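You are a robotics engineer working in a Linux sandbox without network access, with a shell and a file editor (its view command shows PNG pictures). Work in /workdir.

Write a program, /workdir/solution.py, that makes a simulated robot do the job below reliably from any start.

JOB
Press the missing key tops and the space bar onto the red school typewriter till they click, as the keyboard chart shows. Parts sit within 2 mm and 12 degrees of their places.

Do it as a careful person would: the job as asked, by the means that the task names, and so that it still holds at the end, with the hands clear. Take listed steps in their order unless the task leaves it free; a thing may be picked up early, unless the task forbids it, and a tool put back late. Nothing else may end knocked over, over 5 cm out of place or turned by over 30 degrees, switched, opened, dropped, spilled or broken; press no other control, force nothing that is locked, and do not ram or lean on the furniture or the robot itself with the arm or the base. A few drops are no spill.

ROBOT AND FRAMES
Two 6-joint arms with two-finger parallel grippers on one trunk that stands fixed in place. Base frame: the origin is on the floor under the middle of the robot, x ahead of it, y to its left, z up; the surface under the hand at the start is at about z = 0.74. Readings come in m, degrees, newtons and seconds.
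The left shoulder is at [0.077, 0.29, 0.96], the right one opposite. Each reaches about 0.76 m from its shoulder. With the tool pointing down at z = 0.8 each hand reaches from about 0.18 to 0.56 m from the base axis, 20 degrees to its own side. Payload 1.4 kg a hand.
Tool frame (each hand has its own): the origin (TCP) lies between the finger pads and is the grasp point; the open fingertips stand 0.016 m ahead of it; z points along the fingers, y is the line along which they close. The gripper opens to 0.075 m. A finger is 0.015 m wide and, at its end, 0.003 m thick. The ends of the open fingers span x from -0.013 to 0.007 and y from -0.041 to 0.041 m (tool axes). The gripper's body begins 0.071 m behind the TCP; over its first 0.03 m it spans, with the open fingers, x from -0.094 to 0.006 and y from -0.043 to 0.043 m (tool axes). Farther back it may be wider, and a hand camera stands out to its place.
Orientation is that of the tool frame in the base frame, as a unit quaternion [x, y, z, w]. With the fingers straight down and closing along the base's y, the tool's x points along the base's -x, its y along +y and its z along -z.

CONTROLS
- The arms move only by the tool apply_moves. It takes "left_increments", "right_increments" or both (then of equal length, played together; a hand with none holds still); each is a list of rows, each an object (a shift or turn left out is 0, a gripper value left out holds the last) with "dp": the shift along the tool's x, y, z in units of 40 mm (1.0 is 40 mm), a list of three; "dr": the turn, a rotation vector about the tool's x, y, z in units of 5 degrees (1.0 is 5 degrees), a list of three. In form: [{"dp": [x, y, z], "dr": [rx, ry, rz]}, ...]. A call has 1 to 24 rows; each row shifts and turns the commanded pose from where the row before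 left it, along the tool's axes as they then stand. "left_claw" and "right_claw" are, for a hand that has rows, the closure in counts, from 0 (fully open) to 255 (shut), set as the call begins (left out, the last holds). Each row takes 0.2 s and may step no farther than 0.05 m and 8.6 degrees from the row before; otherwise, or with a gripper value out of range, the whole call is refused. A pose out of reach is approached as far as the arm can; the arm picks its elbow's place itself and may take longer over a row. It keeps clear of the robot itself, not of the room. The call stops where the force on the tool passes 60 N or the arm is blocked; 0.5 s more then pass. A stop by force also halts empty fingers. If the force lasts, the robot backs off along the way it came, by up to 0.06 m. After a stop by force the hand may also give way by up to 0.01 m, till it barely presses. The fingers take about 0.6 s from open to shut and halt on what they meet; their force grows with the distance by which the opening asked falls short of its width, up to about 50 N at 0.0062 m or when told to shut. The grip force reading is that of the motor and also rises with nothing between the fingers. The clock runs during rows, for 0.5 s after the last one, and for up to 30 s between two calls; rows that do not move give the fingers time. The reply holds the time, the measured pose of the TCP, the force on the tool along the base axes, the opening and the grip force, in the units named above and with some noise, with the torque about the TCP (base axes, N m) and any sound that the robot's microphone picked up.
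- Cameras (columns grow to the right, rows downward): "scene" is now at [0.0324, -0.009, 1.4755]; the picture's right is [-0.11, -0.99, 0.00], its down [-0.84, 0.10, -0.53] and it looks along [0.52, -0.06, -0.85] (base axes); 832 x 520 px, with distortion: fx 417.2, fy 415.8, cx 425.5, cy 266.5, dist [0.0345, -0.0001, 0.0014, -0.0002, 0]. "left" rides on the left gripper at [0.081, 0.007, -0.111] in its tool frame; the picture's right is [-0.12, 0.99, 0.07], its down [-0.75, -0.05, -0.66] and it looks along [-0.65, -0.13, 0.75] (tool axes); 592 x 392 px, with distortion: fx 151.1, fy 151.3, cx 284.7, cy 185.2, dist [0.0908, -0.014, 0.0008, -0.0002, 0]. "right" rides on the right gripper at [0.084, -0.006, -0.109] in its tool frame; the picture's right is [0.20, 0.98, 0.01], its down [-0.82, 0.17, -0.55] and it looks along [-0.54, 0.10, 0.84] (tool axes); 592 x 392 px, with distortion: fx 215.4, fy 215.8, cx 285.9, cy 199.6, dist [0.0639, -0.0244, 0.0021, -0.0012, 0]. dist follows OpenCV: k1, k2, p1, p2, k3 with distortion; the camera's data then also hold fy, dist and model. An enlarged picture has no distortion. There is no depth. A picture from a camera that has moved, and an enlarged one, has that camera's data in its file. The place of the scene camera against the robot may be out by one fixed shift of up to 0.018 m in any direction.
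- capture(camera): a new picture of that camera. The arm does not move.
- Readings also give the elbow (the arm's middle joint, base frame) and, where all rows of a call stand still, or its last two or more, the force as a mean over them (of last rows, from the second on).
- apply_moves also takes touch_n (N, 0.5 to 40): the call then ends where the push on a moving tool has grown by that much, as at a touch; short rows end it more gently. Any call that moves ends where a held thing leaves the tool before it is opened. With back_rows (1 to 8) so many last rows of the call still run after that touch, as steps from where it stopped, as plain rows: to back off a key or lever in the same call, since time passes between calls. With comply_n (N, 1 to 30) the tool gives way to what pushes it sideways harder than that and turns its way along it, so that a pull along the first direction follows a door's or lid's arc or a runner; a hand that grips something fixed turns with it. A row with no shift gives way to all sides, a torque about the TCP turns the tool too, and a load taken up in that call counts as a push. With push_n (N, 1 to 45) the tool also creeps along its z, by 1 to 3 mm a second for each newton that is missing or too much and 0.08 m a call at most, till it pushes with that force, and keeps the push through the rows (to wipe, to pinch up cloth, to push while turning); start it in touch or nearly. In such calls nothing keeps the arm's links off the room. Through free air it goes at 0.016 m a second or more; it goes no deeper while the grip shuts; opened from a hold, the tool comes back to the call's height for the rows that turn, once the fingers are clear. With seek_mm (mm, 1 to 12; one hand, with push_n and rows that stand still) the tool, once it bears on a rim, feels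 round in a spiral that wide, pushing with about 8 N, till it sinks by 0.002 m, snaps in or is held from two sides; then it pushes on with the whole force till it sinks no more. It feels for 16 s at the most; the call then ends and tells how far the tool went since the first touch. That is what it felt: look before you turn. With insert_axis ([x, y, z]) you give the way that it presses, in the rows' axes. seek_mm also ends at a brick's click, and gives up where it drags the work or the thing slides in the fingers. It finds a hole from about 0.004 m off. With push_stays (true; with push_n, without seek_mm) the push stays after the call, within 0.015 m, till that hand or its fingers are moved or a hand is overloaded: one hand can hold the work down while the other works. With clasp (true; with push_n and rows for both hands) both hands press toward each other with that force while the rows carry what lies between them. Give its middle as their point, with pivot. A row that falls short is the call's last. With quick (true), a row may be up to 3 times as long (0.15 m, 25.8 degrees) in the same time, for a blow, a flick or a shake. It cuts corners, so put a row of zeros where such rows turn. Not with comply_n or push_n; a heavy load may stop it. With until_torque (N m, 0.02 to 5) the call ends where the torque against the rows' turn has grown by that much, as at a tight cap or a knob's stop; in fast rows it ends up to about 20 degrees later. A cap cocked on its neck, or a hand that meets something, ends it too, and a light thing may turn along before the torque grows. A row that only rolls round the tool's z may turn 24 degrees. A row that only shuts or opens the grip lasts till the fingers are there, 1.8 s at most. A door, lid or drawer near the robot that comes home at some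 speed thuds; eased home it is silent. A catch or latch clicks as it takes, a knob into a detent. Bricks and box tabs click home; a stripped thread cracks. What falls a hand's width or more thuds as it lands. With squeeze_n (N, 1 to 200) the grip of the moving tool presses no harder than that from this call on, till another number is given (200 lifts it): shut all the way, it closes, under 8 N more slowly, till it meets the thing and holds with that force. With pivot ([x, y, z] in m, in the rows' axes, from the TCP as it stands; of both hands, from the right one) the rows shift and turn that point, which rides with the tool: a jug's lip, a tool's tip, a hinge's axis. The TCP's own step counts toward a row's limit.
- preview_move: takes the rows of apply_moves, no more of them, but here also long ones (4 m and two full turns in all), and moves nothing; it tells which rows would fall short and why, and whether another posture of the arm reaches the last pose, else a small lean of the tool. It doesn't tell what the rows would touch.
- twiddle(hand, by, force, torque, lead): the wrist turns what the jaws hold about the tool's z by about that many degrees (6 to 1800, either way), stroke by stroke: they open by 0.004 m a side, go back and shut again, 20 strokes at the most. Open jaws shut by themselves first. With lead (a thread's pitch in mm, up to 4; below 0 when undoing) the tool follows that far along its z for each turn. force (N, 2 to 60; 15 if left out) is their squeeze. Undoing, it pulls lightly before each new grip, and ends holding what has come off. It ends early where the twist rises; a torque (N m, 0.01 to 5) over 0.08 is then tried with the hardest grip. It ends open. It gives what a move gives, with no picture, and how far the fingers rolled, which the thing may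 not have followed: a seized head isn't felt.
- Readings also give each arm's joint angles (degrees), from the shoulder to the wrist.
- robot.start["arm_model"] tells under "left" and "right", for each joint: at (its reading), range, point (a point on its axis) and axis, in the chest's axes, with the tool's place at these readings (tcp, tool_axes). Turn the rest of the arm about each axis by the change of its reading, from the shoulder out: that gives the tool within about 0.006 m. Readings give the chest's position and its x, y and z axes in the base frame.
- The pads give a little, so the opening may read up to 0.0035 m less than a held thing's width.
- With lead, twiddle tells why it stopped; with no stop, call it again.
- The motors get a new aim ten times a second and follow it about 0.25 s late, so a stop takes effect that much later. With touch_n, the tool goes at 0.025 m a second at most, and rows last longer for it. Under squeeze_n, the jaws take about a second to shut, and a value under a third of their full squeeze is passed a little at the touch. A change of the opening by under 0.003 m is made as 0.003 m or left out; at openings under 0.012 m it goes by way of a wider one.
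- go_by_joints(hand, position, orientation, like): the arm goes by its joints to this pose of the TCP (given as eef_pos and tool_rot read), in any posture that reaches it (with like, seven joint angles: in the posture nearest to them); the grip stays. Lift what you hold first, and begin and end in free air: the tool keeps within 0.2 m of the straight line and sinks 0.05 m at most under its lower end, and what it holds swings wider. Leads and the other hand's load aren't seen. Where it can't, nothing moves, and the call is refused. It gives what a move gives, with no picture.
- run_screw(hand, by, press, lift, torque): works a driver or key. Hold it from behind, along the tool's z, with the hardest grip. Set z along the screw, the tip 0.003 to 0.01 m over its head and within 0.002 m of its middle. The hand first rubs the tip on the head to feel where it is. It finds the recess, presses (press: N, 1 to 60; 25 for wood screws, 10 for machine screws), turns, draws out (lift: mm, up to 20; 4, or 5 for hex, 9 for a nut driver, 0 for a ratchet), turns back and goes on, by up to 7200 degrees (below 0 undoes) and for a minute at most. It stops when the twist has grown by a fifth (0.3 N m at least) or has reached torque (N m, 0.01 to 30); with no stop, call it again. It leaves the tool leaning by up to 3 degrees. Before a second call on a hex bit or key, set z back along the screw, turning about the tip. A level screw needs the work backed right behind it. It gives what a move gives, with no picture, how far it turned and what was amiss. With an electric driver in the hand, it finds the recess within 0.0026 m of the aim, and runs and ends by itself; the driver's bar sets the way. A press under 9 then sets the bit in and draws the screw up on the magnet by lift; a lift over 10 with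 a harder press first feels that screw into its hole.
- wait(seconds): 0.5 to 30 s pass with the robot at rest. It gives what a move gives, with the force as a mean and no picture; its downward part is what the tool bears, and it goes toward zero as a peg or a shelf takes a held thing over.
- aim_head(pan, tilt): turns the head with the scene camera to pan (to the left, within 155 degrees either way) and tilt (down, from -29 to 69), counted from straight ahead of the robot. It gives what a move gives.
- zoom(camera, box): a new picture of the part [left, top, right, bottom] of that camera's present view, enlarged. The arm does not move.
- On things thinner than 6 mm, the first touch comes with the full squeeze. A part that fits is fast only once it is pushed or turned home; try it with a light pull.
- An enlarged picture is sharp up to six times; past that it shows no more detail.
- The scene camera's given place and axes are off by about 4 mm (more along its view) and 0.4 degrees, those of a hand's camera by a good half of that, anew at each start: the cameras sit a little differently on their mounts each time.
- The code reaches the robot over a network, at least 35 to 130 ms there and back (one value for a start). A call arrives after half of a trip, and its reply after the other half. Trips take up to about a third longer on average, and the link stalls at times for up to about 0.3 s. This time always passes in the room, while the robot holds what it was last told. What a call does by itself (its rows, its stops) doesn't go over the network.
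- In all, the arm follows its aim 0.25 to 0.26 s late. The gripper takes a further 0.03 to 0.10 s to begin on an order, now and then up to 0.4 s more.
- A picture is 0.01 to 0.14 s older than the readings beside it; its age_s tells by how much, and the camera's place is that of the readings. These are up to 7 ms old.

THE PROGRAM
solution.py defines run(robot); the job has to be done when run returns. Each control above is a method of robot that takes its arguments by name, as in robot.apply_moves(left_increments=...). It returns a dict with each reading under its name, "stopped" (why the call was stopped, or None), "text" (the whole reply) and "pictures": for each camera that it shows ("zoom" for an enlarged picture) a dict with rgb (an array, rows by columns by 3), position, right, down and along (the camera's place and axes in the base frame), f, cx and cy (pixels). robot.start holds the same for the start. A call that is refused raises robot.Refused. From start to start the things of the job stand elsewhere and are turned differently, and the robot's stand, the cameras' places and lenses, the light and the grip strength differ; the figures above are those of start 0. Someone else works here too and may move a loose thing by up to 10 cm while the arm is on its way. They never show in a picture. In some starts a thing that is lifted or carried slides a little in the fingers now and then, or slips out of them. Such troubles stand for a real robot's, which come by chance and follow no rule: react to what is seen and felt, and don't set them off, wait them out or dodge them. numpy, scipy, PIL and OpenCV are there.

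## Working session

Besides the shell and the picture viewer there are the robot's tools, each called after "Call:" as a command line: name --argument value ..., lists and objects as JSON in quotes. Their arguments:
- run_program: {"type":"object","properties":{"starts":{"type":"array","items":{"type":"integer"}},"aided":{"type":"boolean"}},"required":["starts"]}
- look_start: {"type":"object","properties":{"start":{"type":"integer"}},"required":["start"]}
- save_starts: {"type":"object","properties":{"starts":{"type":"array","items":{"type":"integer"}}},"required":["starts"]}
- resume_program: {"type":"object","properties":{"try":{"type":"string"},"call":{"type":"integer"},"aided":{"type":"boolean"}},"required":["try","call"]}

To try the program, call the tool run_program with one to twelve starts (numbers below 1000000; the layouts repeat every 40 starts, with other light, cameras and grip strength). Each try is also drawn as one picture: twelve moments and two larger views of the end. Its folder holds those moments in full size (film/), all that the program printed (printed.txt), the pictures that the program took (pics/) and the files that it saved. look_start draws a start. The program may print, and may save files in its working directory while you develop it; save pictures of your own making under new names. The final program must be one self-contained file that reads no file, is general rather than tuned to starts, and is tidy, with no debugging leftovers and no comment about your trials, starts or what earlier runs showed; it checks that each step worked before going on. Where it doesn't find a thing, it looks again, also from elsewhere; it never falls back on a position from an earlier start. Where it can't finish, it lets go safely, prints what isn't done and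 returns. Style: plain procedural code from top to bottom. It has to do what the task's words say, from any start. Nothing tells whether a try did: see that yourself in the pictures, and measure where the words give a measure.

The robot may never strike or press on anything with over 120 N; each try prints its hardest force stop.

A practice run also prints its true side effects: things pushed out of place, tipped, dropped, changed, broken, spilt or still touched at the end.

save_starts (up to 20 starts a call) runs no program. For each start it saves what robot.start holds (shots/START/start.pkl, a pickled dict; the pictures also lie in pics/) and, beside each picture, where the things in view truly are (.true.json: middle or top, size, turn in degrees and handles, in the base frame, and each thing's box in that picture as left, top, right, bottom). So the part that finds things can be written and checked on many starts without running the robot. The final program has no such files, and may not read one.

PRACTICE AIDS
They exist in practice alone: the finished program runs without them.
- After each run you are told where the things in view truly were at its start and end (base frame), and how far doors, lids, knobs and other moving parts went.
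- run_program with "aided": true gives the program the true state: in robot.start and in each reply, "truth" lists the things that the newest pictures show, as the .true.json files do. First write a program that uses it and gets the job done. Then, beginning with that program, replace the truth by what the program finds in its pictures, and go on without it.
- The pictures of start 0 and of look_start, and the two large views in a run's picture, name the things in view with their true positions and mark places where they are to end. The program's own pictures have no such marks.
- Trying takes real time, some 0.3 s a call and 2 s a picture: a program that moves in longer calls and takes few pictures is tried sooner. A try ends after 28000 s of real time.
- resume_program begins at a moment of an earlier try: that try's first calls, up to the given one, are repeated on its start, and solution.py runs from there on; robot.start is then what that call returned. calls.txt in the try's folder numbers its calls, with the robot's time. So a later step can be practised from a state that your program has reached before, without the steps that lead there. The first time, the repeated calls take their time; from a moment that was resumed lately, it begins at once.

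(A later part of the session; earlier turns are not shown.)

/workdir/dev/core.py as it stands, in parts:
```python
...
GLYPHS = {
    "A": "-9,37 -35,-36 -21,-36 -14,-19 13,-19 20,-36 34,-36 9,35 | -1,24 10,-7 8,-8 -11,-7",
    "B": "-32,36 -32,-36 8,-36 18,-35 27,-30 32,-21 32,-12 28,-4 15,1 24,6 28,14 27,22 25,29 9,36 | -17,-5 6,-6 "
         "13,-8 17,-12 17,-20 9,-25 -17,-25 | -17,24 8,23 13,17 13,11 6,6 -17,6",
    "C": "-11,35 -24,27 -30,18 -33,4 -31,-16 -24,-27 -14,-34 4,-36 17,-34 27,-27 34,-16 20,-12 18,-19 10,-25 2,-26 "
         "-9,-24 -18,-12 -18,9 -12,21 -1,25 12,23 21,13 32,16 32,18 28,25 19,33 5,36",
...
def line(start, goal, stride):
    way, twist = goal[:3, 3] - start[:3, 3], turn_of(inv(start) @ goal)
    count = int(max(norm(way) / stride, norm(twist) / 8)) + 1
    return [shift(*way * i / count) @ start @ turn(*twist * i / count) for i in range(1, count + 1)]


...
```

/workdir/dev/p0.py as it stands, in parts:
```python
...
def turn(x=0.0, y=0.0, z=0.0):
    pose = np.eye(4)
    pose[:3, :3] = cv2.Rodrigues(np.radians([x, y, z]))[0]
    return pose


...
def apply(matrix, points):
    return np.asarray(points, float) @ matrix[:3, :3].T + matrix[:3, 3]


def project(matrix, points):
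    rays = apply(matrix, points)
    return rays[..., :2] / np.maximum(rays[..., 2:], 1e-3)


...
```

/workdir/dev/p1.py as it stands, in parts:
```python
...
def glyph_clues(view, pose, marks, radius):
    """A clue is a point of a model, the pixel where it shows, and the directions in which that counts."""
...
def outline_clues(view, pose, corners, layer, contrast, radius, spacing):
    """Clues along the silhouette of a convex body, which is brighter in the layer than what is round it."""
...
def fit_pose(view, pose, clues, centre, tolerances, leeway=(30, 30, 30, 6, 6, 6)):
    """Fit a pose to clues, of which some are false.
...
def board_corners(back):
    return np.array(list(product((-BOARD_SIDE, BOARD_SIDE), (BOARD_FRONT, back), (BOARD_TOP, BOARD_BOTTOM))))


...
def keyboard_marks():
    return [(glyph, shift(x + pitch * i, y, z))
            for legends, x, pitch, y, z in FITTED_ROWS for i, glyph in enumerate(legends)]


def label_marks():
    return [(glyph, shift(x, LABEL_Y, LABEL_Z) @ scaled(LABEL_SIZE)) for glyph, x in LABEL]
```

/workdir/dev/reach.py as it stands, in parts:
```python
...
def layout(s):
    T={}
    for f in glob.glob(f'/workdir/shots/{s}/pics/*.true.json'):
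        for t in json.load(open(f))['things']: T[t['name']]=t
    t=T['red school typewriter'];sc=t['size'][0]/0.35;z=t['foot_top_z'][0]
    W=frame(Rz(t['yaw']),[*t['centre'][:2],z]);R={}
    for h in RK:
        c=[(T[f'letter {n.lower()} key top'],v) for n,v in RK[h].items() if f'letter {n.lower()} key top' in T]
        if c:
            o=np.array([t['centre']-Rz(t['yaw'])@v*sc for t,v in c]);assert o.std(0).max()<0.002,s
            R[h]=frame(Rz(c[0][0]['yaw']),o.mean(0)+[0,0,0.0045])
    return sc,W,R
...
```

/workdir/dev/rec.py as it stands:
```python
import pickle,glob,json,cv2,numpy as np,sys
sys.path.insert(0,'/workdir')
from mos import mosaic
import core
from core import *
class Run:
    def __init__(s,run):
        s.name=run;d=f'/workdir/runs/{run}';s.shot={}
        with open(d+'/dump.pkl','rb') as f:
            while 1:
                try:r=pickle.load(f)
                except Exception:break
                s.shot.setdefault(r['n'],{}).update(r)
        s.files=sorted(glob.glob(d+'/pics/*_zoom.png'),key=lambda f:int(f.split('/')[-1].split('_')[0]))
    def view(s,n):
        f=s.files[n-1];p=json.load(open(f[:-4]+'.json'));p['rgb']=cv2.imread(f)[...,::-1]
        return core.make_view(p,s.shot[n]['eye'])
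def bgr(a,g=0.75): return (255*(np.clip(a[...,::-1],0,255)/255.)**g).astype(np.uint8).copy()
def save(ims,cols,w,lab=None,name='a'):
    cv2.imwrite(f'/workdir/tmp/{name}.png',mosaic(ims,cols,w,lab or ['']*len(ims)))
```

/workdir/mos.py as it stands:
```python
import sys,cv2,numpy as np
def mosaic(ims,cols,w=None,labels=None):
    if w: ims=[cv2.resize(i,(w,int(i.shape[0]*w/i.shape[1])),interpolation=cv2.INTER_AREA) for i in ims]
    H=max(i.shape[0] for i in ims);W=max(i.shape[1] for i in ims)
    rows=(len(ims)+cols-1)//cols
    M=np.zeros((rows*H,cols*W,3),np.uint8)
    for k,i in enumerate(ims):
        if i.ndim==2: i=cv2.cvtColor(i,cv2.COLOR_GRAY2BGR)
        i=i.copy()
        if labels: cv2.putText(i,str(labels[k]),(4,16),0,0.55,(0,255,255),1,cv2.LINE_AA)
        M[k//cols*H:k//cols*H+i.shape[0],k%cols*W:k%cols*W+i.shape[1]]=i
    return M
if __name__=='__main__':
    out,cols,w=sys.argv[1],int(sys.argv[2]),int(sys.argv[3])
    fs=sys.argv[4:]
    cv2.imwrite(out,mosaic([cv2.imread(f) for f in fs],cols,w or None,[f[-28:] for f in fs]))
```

View /workdir/tmp/a.png

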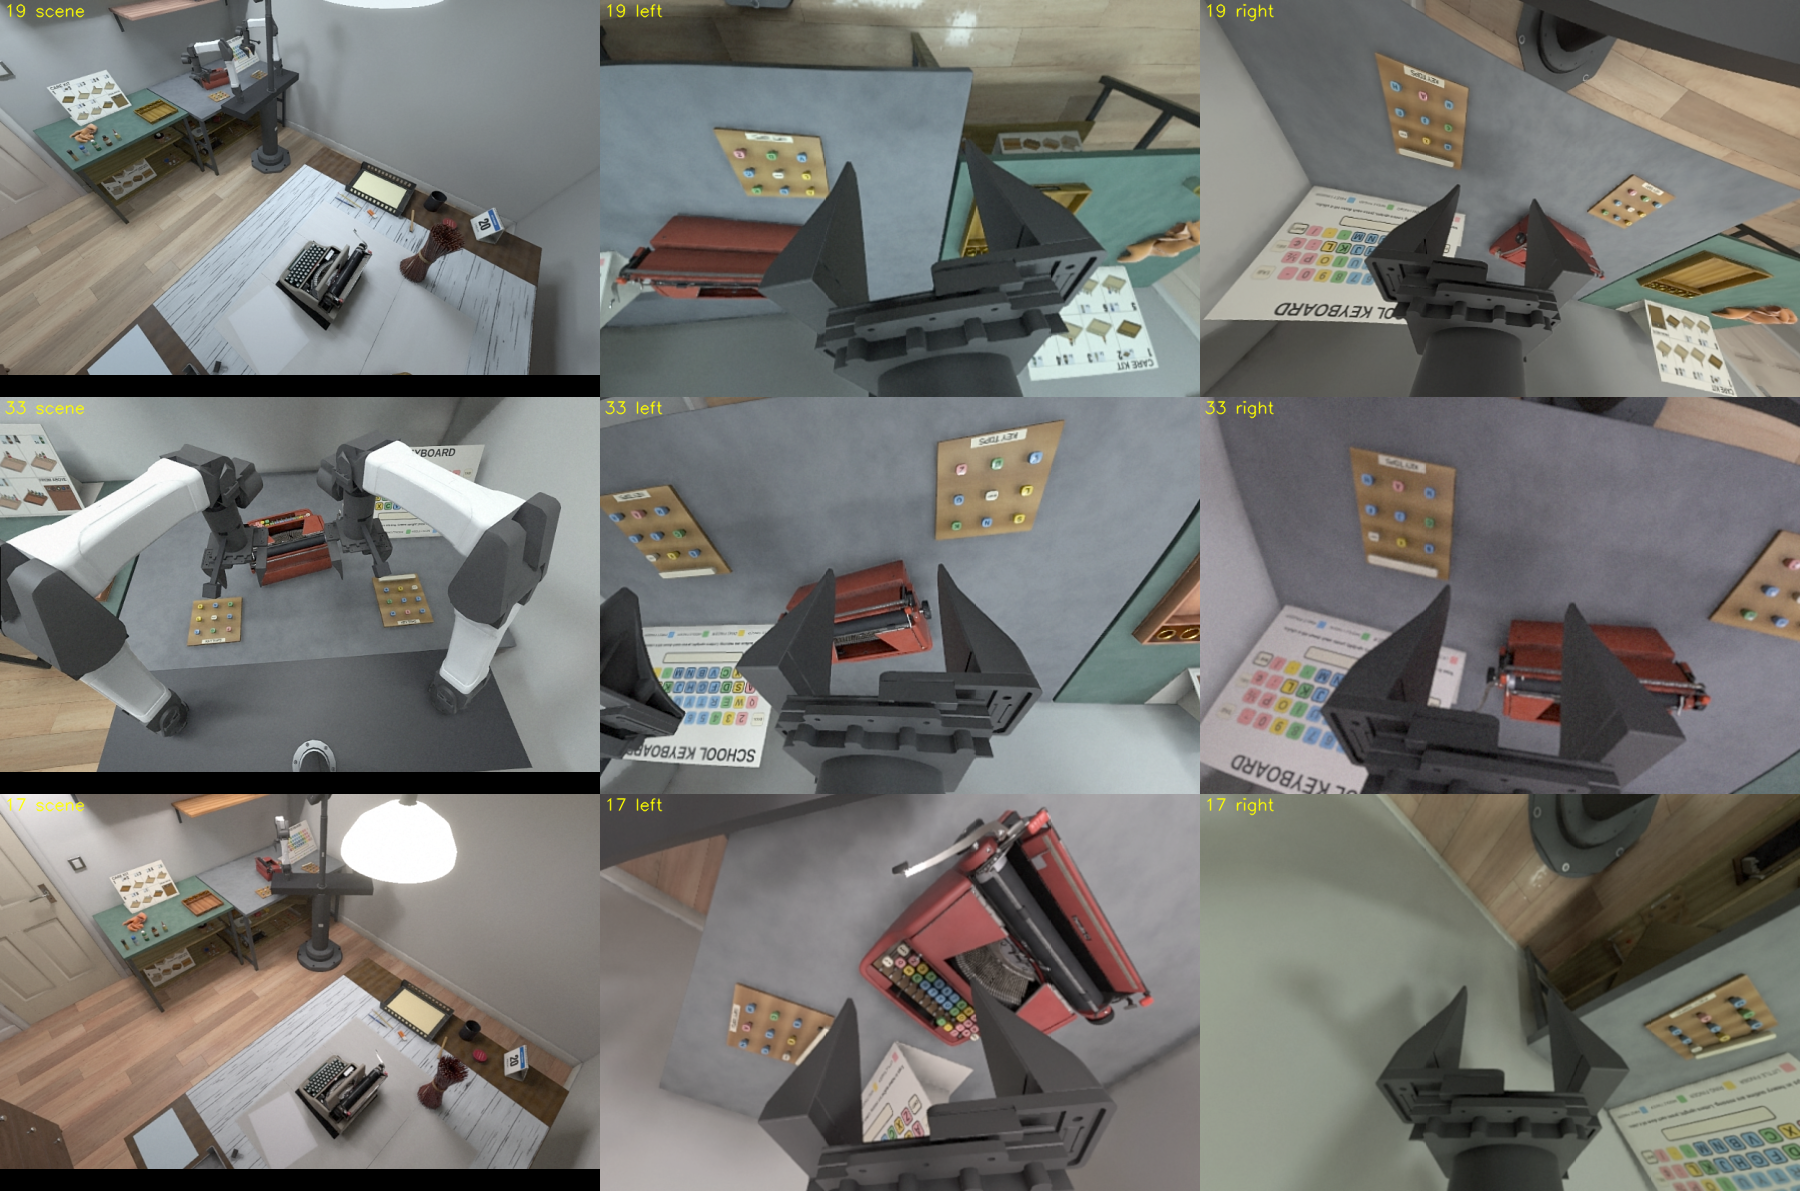

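```bash
cd /workdir/dev && cat > cl.py <<'E'
from rec import *
R=Run(sys.argv[1]);ims=[]
for n in map(int,sys.argv[2:]):
    v=R.view(n);s=R.shot[n];pose=s['pose'] if s['pose'] is not None else s['prior']
    marks=(label_marks() if s['back'] else keyboard_marks())+[(a,b) for a,b in s['parts'] if a in GLYPHS]
    cl=glyph_clues(v,pose,marks,2.5)
    if s['back']: cl+=outline_clues(v,pose,board_corners(s['back']),v.warmth,0.1,2.5,7)
    im=bgr(v.rgb)
    for p,px,se in cl:
        e=se@(px-project(v.matrix@pose,p));cv2.circle(im,tuple(np.int32(px)),2,(0,255,0),-1);cv2.line(im,tuple(np.int32(px)),tuple(np.int32(px+15*e)),(0,0,255),2)
    ims.append(im)
save(ims,min(len(ims),3),600,sys.argv[2:])
E
python3 cl.py 023_start2008 73 74 77
```

```text
(no output)
```

View /workdir/tmp/a.png

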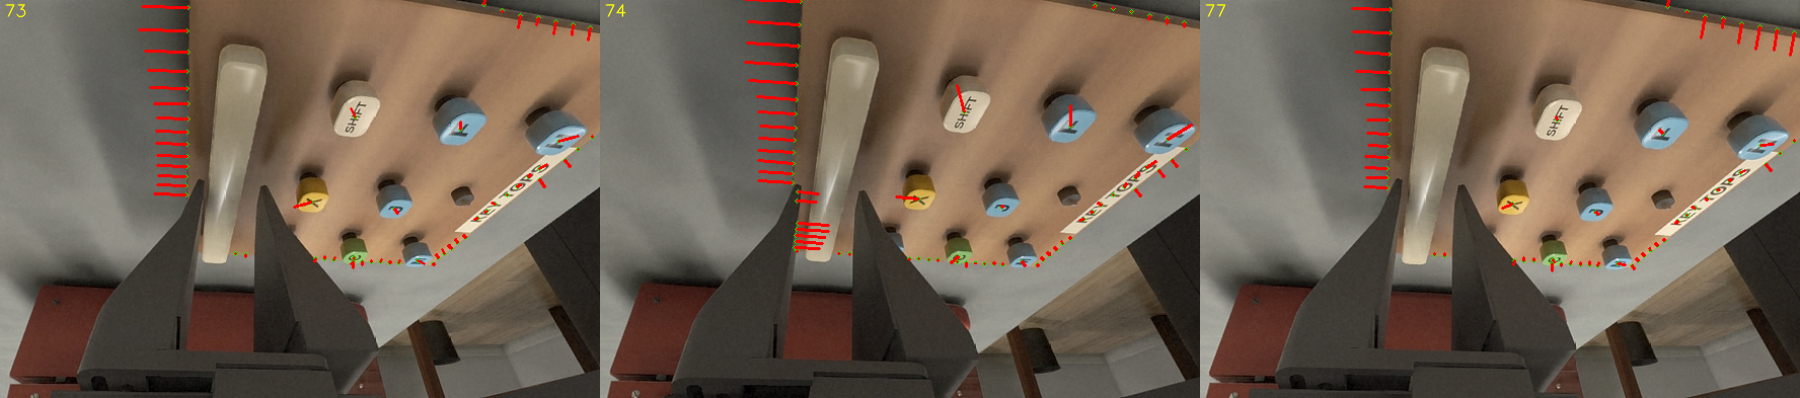

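```bash
cd /workdir/dev && cat > t14.py <<'E'
from rec import *
for d in sorted(glob.glob('/workdir/runs/023*')):
    R=Run(d.split('/')[-1]);E={};D=[]
    ns=[n for n,s in R.shot.items() if s.get('back') and s.get('pose') is not None and n>45][::5]
    for n in ns:
        v=R.view(n);s=R.shot[n];pose=s['pose']
        marks=label_marks()+[(a,b) for a,b in s['parts'] if a in GLYPHS];bar=any(a=='space bar' for a,b in s['parts'])
        g=glyph_clues(v,pose,marks,2.5);e=outline_clues(v,pose,board_corners(s['back']),v.warmth,0.1,2.5,7)
        use=[c for c in e if c[0][2]>-16 and (c[0][1]<60 or not bar)]
        p2,ag,doubt=fit_pose(v,pose,g+use,s['centre'],np.geomspace(3.75,.7,4));D.append((norm(apply(p2,s['centre'])-apply(pose,s['centre'])),doubt))
        for p,px,se in e:
            k='bot' if p[2]<-23 else 'back%d%d'%(s['back'],bar) if p[1]>s['back']-.1 and p[2]>-16 else 'top'
            out=np.sign((px-project(v.matrix@p2,p))@(px-project(v.matrix@p2,[0,0,-16])))
            E.setdefault(k,[]).append(out*2*norm(se@(px-project(v.matrix@p2,p))))
    D=np.array(D);print(R.name[9:],len(ns),*['%s %d %s'%(k,len(x),np.percentile(x,[10,50,90]).round(1)) for k,x in sorted(E.items())],'chg',D.max(0).round(2))
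E
python3 t14.py
```

```text
14 15 back1000 131 [-0.3  0.1  0.4] back700 121 [-0.3 -0.   0.3] bot 165 [-0.2  0.2  1.5] top 584 [-0.3  0.1  0.8] chg [1.91 0.17]
16 12 back1000 106 [-0.1  0.1  0.3] back1001 23 [1.  1.4 1.6] back700 70 [-0.2  0.   0.9] bot 104 [-0.2  0.3  1.2] top 424 [-0.3 -0.   0.7] chg [0.48 0.18]
2008 26 back1000 178 [-0.7  0.   0.2] back1001 39 [-1.3  1.9  3.5] back700 195 [-0.3 -0.   0.4] bot 301 [-0.4  0.2  0.8] top 1006 [-0.2 -0.   0.2] chg [2.  0.3]
21 20 back1000 155 [-0.4  0.   0.3] back1001 21 [-0.3  1.5  1.9] back700 136 [-0.2  0.   0.3] bot 220 [-0.1  0.3  0.8] top 782 [-0.2  0.   0.2] chg [0.23 0.29]
24 18 back1001 30 [-1.1 -0.1  0.3] back700 150 [-0.2 -0.   0.4] bot 224 [-0.3  0.1  0.5] top 735 [-0.2 -0.   0.2] chg [0.12 0.31]
27 22 back1000 104 [-0.1  0.   0.1] back1001 25 [-0.6  1.7  3.5] back700 180 [-0.2  0.   0.3] bot 226 [-0.2  0.3  1.1] top 806 [-0.2  0.   0.5] chg [0.2  0.15]
3 22 back1000 209 [-0.1  0.1  0.2] back1001 22 [-2.8  1.5  2. ] back700 151 [-0.2 -0.   0.2] bot 161 [-1.  -0.2  0.8] top 770 [-0.2 -0.   0.7] chg [0.4  0.17]
30 17 back1000 159 [-0.3  0.   0.4] back1001 22 [1.1 1.6 2.5] back700 136 [-0.3 -0.   0.4] bot 193 [-0.2  0.1  0.6] top 664 [-0.2 -0.   0.2] chg [0.2  0.19]
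34 17 back1000 163 [-0.3  0.   0.3] back700 152 [-0.1 -0.   0.1] bot 158 [-1.2  0.1  0.5] top 651 [-0.2  0.   0.8] chg [0.66 0.16]
37 11 back1000 68 [0.  0.1 0.3] back1001 23 [-2.9  1.9  2.7] back700 84 [-0.2 -0.   0.1] bot 55 [-0.7  0.1  0.7] top 401 [-0.3 -0.   0.5] chg [0.35 0.17]
```

```bash
cd /workdir/dev && cat > t15.py <<'E'
from rec import *
for d in sorted(glob.glob('/workdir/runs/'+sys.argv[1])):
    try:R=Run(d.split('/')[-1])
    except Exception: continue
    last={};first={};tw=None
    for n in sorted(R.shot):
        for t in R.shot[n].get('truth') or []:
            if 'typew' in t['name']: tw=t
            if 'letter' in t['name']: 
                first.setdefault(t['name'],t)
                if t['name'] not in last or norm(np.subtract(t['centre'],last[t['name']][1]['centre']))>.002: last[t['name']]=(n,t)
    if not tw: continue
    out=[]
    for k,(n,t) in last.items():
        h=1000*(t['centre'][2]-tw['foot_top_z'][0]);sc=tw['size'][0]/.35
        rel=apply(turn(z=-tw['yaw']),1000*(np.array(t['centre'])-tw['centre']))
        if t.get('tilt',0)>12 or min(abs(h/sc-z) for z in (18.7,34.5,43.5))>2.6: out.append('%s #%d h%.0f t%d (%d,%d)'%(k[7].upper(),n,h,t.get('tilt',-1),*rel[:2]))
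    if out:print(R.name,out)
E
python3 t15.py '0[12]*' | cut -c1-330; cd ..; grep -B7 -A3 "left the tool" runs/017_start10/log.txt | cut -c1-120 | grep -E "PART|grip|left the|approach"
```

```text
016_start0 ['A #253 h19 t90 (204,-181)', 'S #269 h62 t3 (-52,-86)', 'D #269 h62 t4 (-35,-86)', 'F #269 h62 t4 (-16,-86)', 'G #240 h-732 t90 (-1208,-486)', 'H #269 h62 t4 (18,-86)', 'J #269 h62 t4 (37,-85)', 'K #209 h-734 t0 (-906,-15)', 'L #269 h49 t90 (16,-107)', 'Z #156 h-731 t90 (-1169,-753)', 'X #181 h-734 t0 (-23,34)', 'C #
016_start5 ['A #200 h7 t90 (24,-197)', 'F #200 h14 t0 (335,-136)', 'G #224 h-734 t90 (-205,-516)', 'H #200 h-736 t180 (70,-350)', 'J #200 h16 t90 (315,-119)', 'Z #160 h4 t0 (-88,-184)', 'X #160 h29 t90 (-53,-118)', 'C #129 h36 t1 (-26,-98)', 'V #113 h36 t1 (-8,-99)', 'B #102 h36 t0 (8,-98)']
017_start1 ['A #305 h44 t1 (-67,-80)', 'S #281 h31 t90 (-55,-88)', 'D #267 h44 t2 (-33,-80)', 'F #253 h44 t1 (-15,-80)', 'G #226 h44 t1 (1,-80)', 'H #213 h44 t1 (18,-79)', 'J #202 h44 t1 (35,-79)', 'K #188 h44 t1 (52,-80)', 'L #174 h44 t0 (69,-80)', 'Z #273 h16 t90 (-248,-87)', 'X #117 h14 t180 (260,-107)', 'C #174 h31 t90 (-23,
017_start10 ['D #179 h16 t90 (-336,-148)', 'F #269 h-735 t0 (350,-496)', 'G #179 h14 t180 (-287,-101)', 'K #259 h16 t90 (-298,-69)', 'Z #174 h36 t1 (-62,-97)', 'X #196 h-735 t0 (384,170)', 'C #139 h36 t2 (-27,-98)', 'V #179 h16 t90 (-374,-153)', 'B #117 h36 t0 (7,-98)']
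017_start11 ['A #314 h45 t0 (-67,-80)', 'S #301 h44 t0 (-50,-80)', 'D #291 h44 t1 (-33,-79)', 'F #176 h14 t180 (371,-17)', 'G #225 h17 t90 (-167,-184)', 'J #176 h14 t180 (296,12)', 'K #234 h44 t3 (51,-79)', 'L #218 h44 t0 (68,-79)', 'Z #184 h36 t1 (-61,-97)', 'C #172 h32 t90 (-33,-94)', 'V #168 h31 t90 (-15,-91)', 'B #129 h32 t9
017_start3 ['S #133 h45 t0 (-51,-82)', 'D #133 h45 t0 (-34,-82)', 'G #133 h45 t0 (0,-82)', 'K #133 h45 t0 (52,-82)', 'L #133 h45 t0 (70,-82)', 'Z #133 h32 t90 (-74,-90)', 'V #133 h37 t0 (-10,-99)']
017_start4 ['S #269 h45 t1 (-51,-82)', 'D #251 h45 t1 (-34,-82)', 'F #236 h45 t0 (-16,-82)', 'G #226 h45 t1 (1,-82)', 'H #212 h45 t1 (18,-82)', 'J #201 h16 t90 (348,-130)', 'K #189 h45 t1 (53,-83)', 'L #175 h45 t2 (70,-83)', 'Z #145 h36 t1 (-63,-100)', 'X #88 h14 t180 (354,-80)', 'C #88 h16 t90 (303,-123)', 'V #122 h36 t0 (-10,-
017_start40 ['A #321 h55 t2 (-70,-85)', 'S #321 h55 t5 (-52,-85)', 'D #321 h55 t2 (-34,-85)', 'F #321 h55 t2 (-16,-85)', 'G #321 h55 t2 (1,-85)', 'H #321 h55 t2 (19,-85)', 'J #321 h55 t2 (37,-85)', 'K #321 h55 t2 (55,-85)', 'L #321 h55 t2 (73,-84)', 'Z #321 h47 t2 (-65,-103)', 'X #321 h47 t2 (-46,-104)', 'C #321 h47 t2 (-28,-103
017_start45 ['S #314 h45 t0 (-50,-81)', 'K #314 h43 t61 (51,-75)', 'Z #314 h31 t90 (-59,-89)', 'X #314 h36 t0 (-44,-99)', 'C #314 h36 t0 (-26,-99)', 'V #314 h36 t0 (-8,-99)', 'B #314 h36 t0 (8,-99)']
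017_start7 ['S #147 h16 t90 (-272,-114)', 'K #147 h16 t90 (-188,-107)', 'L #147 h16 t90 (-280,-157)']
017_start8 ['A #193 h36 t0 (-9,-98)', 'X #119 h36 t1 (-44,-98)', 'C #103 h36 t1 (-27,-99)', 'B #79 h36 t1 (7,-99)']
017_start9 ['A #314 h47 t0 (-71,-85)', 'S #314 h48 t0 (-53,-84)', 'D #314 h47 t0 (-35,-84)', 'F #314 h47 t0 (-17,-84)', 'G #314 h47 t0 (0,-84)', 'H #314 h47 t0 (18,-83)', 'J #314 h47 t0 (36,-84)', 'K #314 h47 t0 (55,-84)', 'L #314 h47 t0 (73,-84)', 'Z #314 h38 t0 (-64,-102)', 'X #314 h38 t0 (-46,-103)', 'C #314 h38 t0 (-28,-103)
018_start1 ['A #311 h44 t0 (-66,-80)', 'S #297 h44 t0 (-49,-79)', 'D #276 h44 t0 (-32,-79)', 'F #259 h44 t0 (-15,-80)', 'G #239 h45 t1 (1,-79)', 'H #225 h44 t0 (18,-79)', 'K #202 h45 t1 (52,-78)', 'L #203 h44 t54 (73,-85)', 'Z #163 h36 t0 (-60,-97)', 'X #143 h36 t0 (-43,-97)', 'V #126 h36 t0 (-8,-97)', 'B #105 h37 t0 (8,-96)']
018_start2 ['A #379 h47 t0 (-71,-85)', 'S #362 h47 t1 (-53,-85)', 'D #348 h47 t0 (-36,-84)', 'F #331 h47 t0 (-18,-84)']
018_start4 ['S #279 h45 t0 (-51,-82)', 'F #259 h46 t2 (-16,-81)', 'G #247 h45 t0 (1,-82)', 'H #224 h46 t4 (18,-82)', 'J #213 h45 t0 (35,-82)', 'K #198 h45 t0 (54,-81)', 'L #198 h45 t0 (71,-81)', 'X #198 h36 t0 (-45,-99)', 'V #198 h36 t0 (-9,-100)', 'B #198 h36 t0 (8,-100)']
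018_start40 ['A #388 h48 t1 (-70,-84)', 'S #373 h47 t0 (-52,-84)', 'D #353 h48 t0 (-34,-84)', 'F #338 h47 t0 (-16,-84)', 'G #318 h48 t4 (1,-84)', 'H #306 h47 t0 (19,-84)', 'J #280 h48 t1 (37,-84)', 'K #260 h47 t0 (55,-84)', 'L #240 h47 t0 (73,-83)', 'Z #202 h38 t0 (-64,-102)', 'X #179 h39 t1 (-46,-102)', 'C #166 h38 t0 (-28,-102
018_start45 ['S #264 h45 t0 (-50,-81)', 'F #243 h45 t0 (-15,-80)', 'G #227 h45 t0 (1,-80)', 'H #207 h45 t6 (18,-80)', 'J #186 h45 t0 (35,-80)', 'K #171 h45 t0 (52,-80)', 'X #123 h37 t2 (-43,-98)', 'C #105 h37 t0 (-26,-98)', 'B #93 h36 t0 (8,-98)']
018_start6 ['A #298 h46 t0 (-70,-82)', 'S #269 h46 t0 (-52,-82)', 'D #258 h45 t0 (-35,-81)', 'F #240 h46 t0 (-16,-82)', 'H #224 h46 t0 (18,-82)', 'J #211 h46 t0 (35,-81)', 'K #196 h46 t0 (52,-82)', 'L #181 h45 t0 (70,-81)', 'Z #148 h37 t0 (-64,-99)', 'C #118 h37 t0 (-27,-100)', 'V #102 h37 t0 (-11,-99)']
019_start9022 ['A #1 h21 t0 (302,-79)', 'S #1 h21 t0 (-299,-205)', 'D #1 h21 t0 (-219,-253)', 'F #1 h21 t0 (335,-28)', 'G #1 h21 t0 (-198,-195)', 'H #1 h21 t0 (347,-67)', 'J #1 h21 t0 (291,-41)', 'K #1 h21 t0 (-218,-159)', 'L #1 h21 t0 (-279,-240)', 'Z #1 h21 t0 (-179,-230)', 'X #1 h21 t0 (280,-1)', 'C #1 h21 t0 (247,-53)', 'V #
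020_start2008 ['D #407 h45 t0 (-34,-81)', 'F #389 h45 t0 (-16,-81)', 'H #336 h45 t0 (18,-81)', 'K #288 h45 t1 (52,-81)', 'Z #194 h37 t0 (-62,-98)', 'X #176 h37 t1 (-44,-98)', 'C #155 h37 t0 (-27,-99)', 'V #135 h37 t1 (-9,-99)', 'B #118 h36 t0 (7,-99)']
020_start7018 ['D #348 h47 t7 (-35,-86)', 'Z #237 h38 t0 (-65,-104)', 'X #237 h38 t0 (-47,-104)', 'B #237 h38 t0 (8,-104)']
021_start32 ['A #47 h46 t0 (-70,-84)']
022_start16 ['L #112 h46 t0 (72,-82)']
022_start24 ['A #840 h16 t90 (358,-151)', 'S #1 h20 t0 (-300,-154)', 'D #1 h20 t0 (-222,-200)', 'F #713 h16 t90 (362,-93)', 'G #1 h20 t0 (-203,-144)', 'H #607 h35 t0 (111,-97)', 'J #533 h29 t1 (346,-97)', 'K #1 h20 t0 (-222,-110)', 'L #1 h20 t0 (-280,-188)', 'Z #1 h20 t0 (-183,-178)', 'X #438 h7 t90 (86,-237)', 'C #317 h7 t90 (2
022_start27 ['K #95 h37 t0 (116,-102)', 'L #115 h47 t0 (71,-83)', 'N #72 h38 t0 (25,-101)']
023_start14 ['A #252 h47 t0 (-70,-83)', 'S #422 h46 t0 (-53,-83)', 'D #407 h46 t0 (-34,-83)', 'F #225 h46 t0 (-16,-83)', 'G #392 h46 t0 (0,-83)', 'H #376 h46 t0 (19,-82)', 'J #355 h46 t0 (37,-82)', 'Z #320 h39 t0 (-65,-103)', 'C #107 h46 t0 (73,-83)', 'V #299 h39 t0 (-9,-102)', 'B #57 h37 t0 (118,-102)', 'N #289 h38 t0 (27,-102)
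023_start16 ['A #313 h37 t0 (45,-101)', 'K #313 h46 t0 (54,-83)', 'Z #313 h37 t0 (-64,-102)', 'X #313 h37 t0 (-45,-102)', 'C #313 h33 t90 (112,-103)', 'V #345 h22 t0 (-192,-515)', 'B #313 h46 t51 (76,-88)']
023_start2008 ['A #56 h45 t3 (-67,-82)', 'F #423 h45 t0 (-15,-80)', 'G #404 h45 t0 (1,-81)', 'H #382 h45 t1 (18,-80)', 'J #366 h45 t0 (36,-81)', 'Z #290 h37 t0 (-62,-99)', 'X #275 h37 t0 (-44,-98)', 'C #258 h37 t0 (-27,-99)', 'V #234 h37 t0 (-8,-99)', 'B #222 h36 t0 (8,-99)']
023_start21 ['A #47 h46 t2 (-68,-80)', 'S #398 h45 t0 (-51,-80)', 'D #378 h46 t0 (-34,-81)', 'F #359 h46 t0 (-16,-80)', 'G #342 h46 t0 (1,-80)', 'H #330 h45 t0 (18,-80)', 'J #313 h45 t0 (35,-80)', 'K #161 h46 t0 (52,-81)', 'L #99 h46 t0 (69,-81)', 'Z #275 h36 t0 (-62,-98)', 'X #255 h37 t1 (-45,-98)', 'C #241 h36 t0 (-27,-98)', '
023_start24 ['A #390 h35 t0 (42,-97)', 'S #392 h44 t0 (-49,-79)', 'D #375 h44 t0 (-32,-79)', 'F #355 h45 t0 (-16,-79)', 'G #390 h44 t0 (1,-79)', 'H #355 h44 t0 (17,-80)', 'J #335 h44 t0 (34,-80)', 'K #335 h44 t0 (50,-80)', 'L #303 h44 t0 (67,-80)', 'Z #390 h35 t0 (-60,-96)', 'X #303 h35 t0 (-45,-96)', 'C #320 h35 t0 (-27,-97)', 
023_start27 ['S #480 h47 t0 (-52,-83)', 'D #466 h46 t0 (-35,-83)', 'G #449 h46 t0 (0,-83)', 'H #431 h46 t0 (18,-84)', 'Z #325 h37 t0 (-64,-101)', 'V #305 h38 t0 (-10,-102)', 'N #292 h37 t0 (25,-102)', 'M #270 h38 t0 (44,-101)', 'A #64 h38 t0 (116,-102)', 'J #414 h46 t0 (35,-84)', 'C #151 h38 t1 (-28,-101)']
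023_start3 ['S #520 h45 t0 (-51,-82)', 'D #501 h45 t0 (-34,-82)', 'G #478 h45 t0 (0,-82)', 'H #347 h45 t0 (36,-82)', 'Z #440 h38 t0 (-62,-100)', 'X #293 h36 t0 (44,-100)', 'C #179 h45 t0 (71,-82)', 'V #425 h37 t0 (-8,-100)', 'B #157 h36 t0 (115,-101)']
023_start30 ['A #87 h37 t1 (43,-100)', 'S #388 h46 t0 (-51,-81)', 'D #372 h46 t1 (-34,-81)', 'F #355 h46 t0 (-16,-82)', 'G #340 h46 t0 (0,-82)', 'H #325 h46 t0 (17,-82)', 'J #310 h46 t0 (35,-81)', 'K #294 h45 t0 (52,-82)', 'L #276 h46 t0 (70,-81)', 'Z #245 h37 t0 (-64,-99)', 'X #228 h38 t0 (-45,-99)', 'C #214 h37 t0 (-27,-100)',
023_start34 ['A #337 h48 t0 (-71,-85)', 'S #324 h5 t0 (-65,-213)', 'D #314 h47 t2 (-35,-85)', 'F #301 h47 t0 (-16,-85)', 'G #284 h48 t0 (1,-85)', 'H #258 h47 t0 (19,-85)', 'J #242 h47 t0 (36,-85)', 'K #227 h47 t0 (55,-84)', 'L #212 h47 t0 (74,-85)', 'Z #180 h38 t0 (-65,-104)', 'X #164 h38 t0 (-46,-104)', 'C #149 h38 t0 (-27,-104
023_start37 ['J #303 h46 t0 (36,-83)', 'K #303 h37 t0 (43,-101)', 'B #303 h37 t0 (115,-102)']
 207.4 PART V left 35 0.0 28.0 [ -18.65 -105.3 ] 6.78
 214.1  approach 35 #119 (15, 15, 78, 79, 0.07) [1.7, -5.1, -2.5]
 218.6  gripped 12.5 13.41 40.1 [ 1.39  0.66 13.97] [ 0.07  0.15 -0.31] #122 (12, 12, 71, 72, 0.07) [0.0, -0.1, -0.2]
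 219.6   ! {'stopped': 'stopped in row 3 (left hand): the held thing left the tool; '}
 223.2  approach 45 #123 (22, 23, 0, 0, 0.09) [-3.2, -0.7, -2.3]
```

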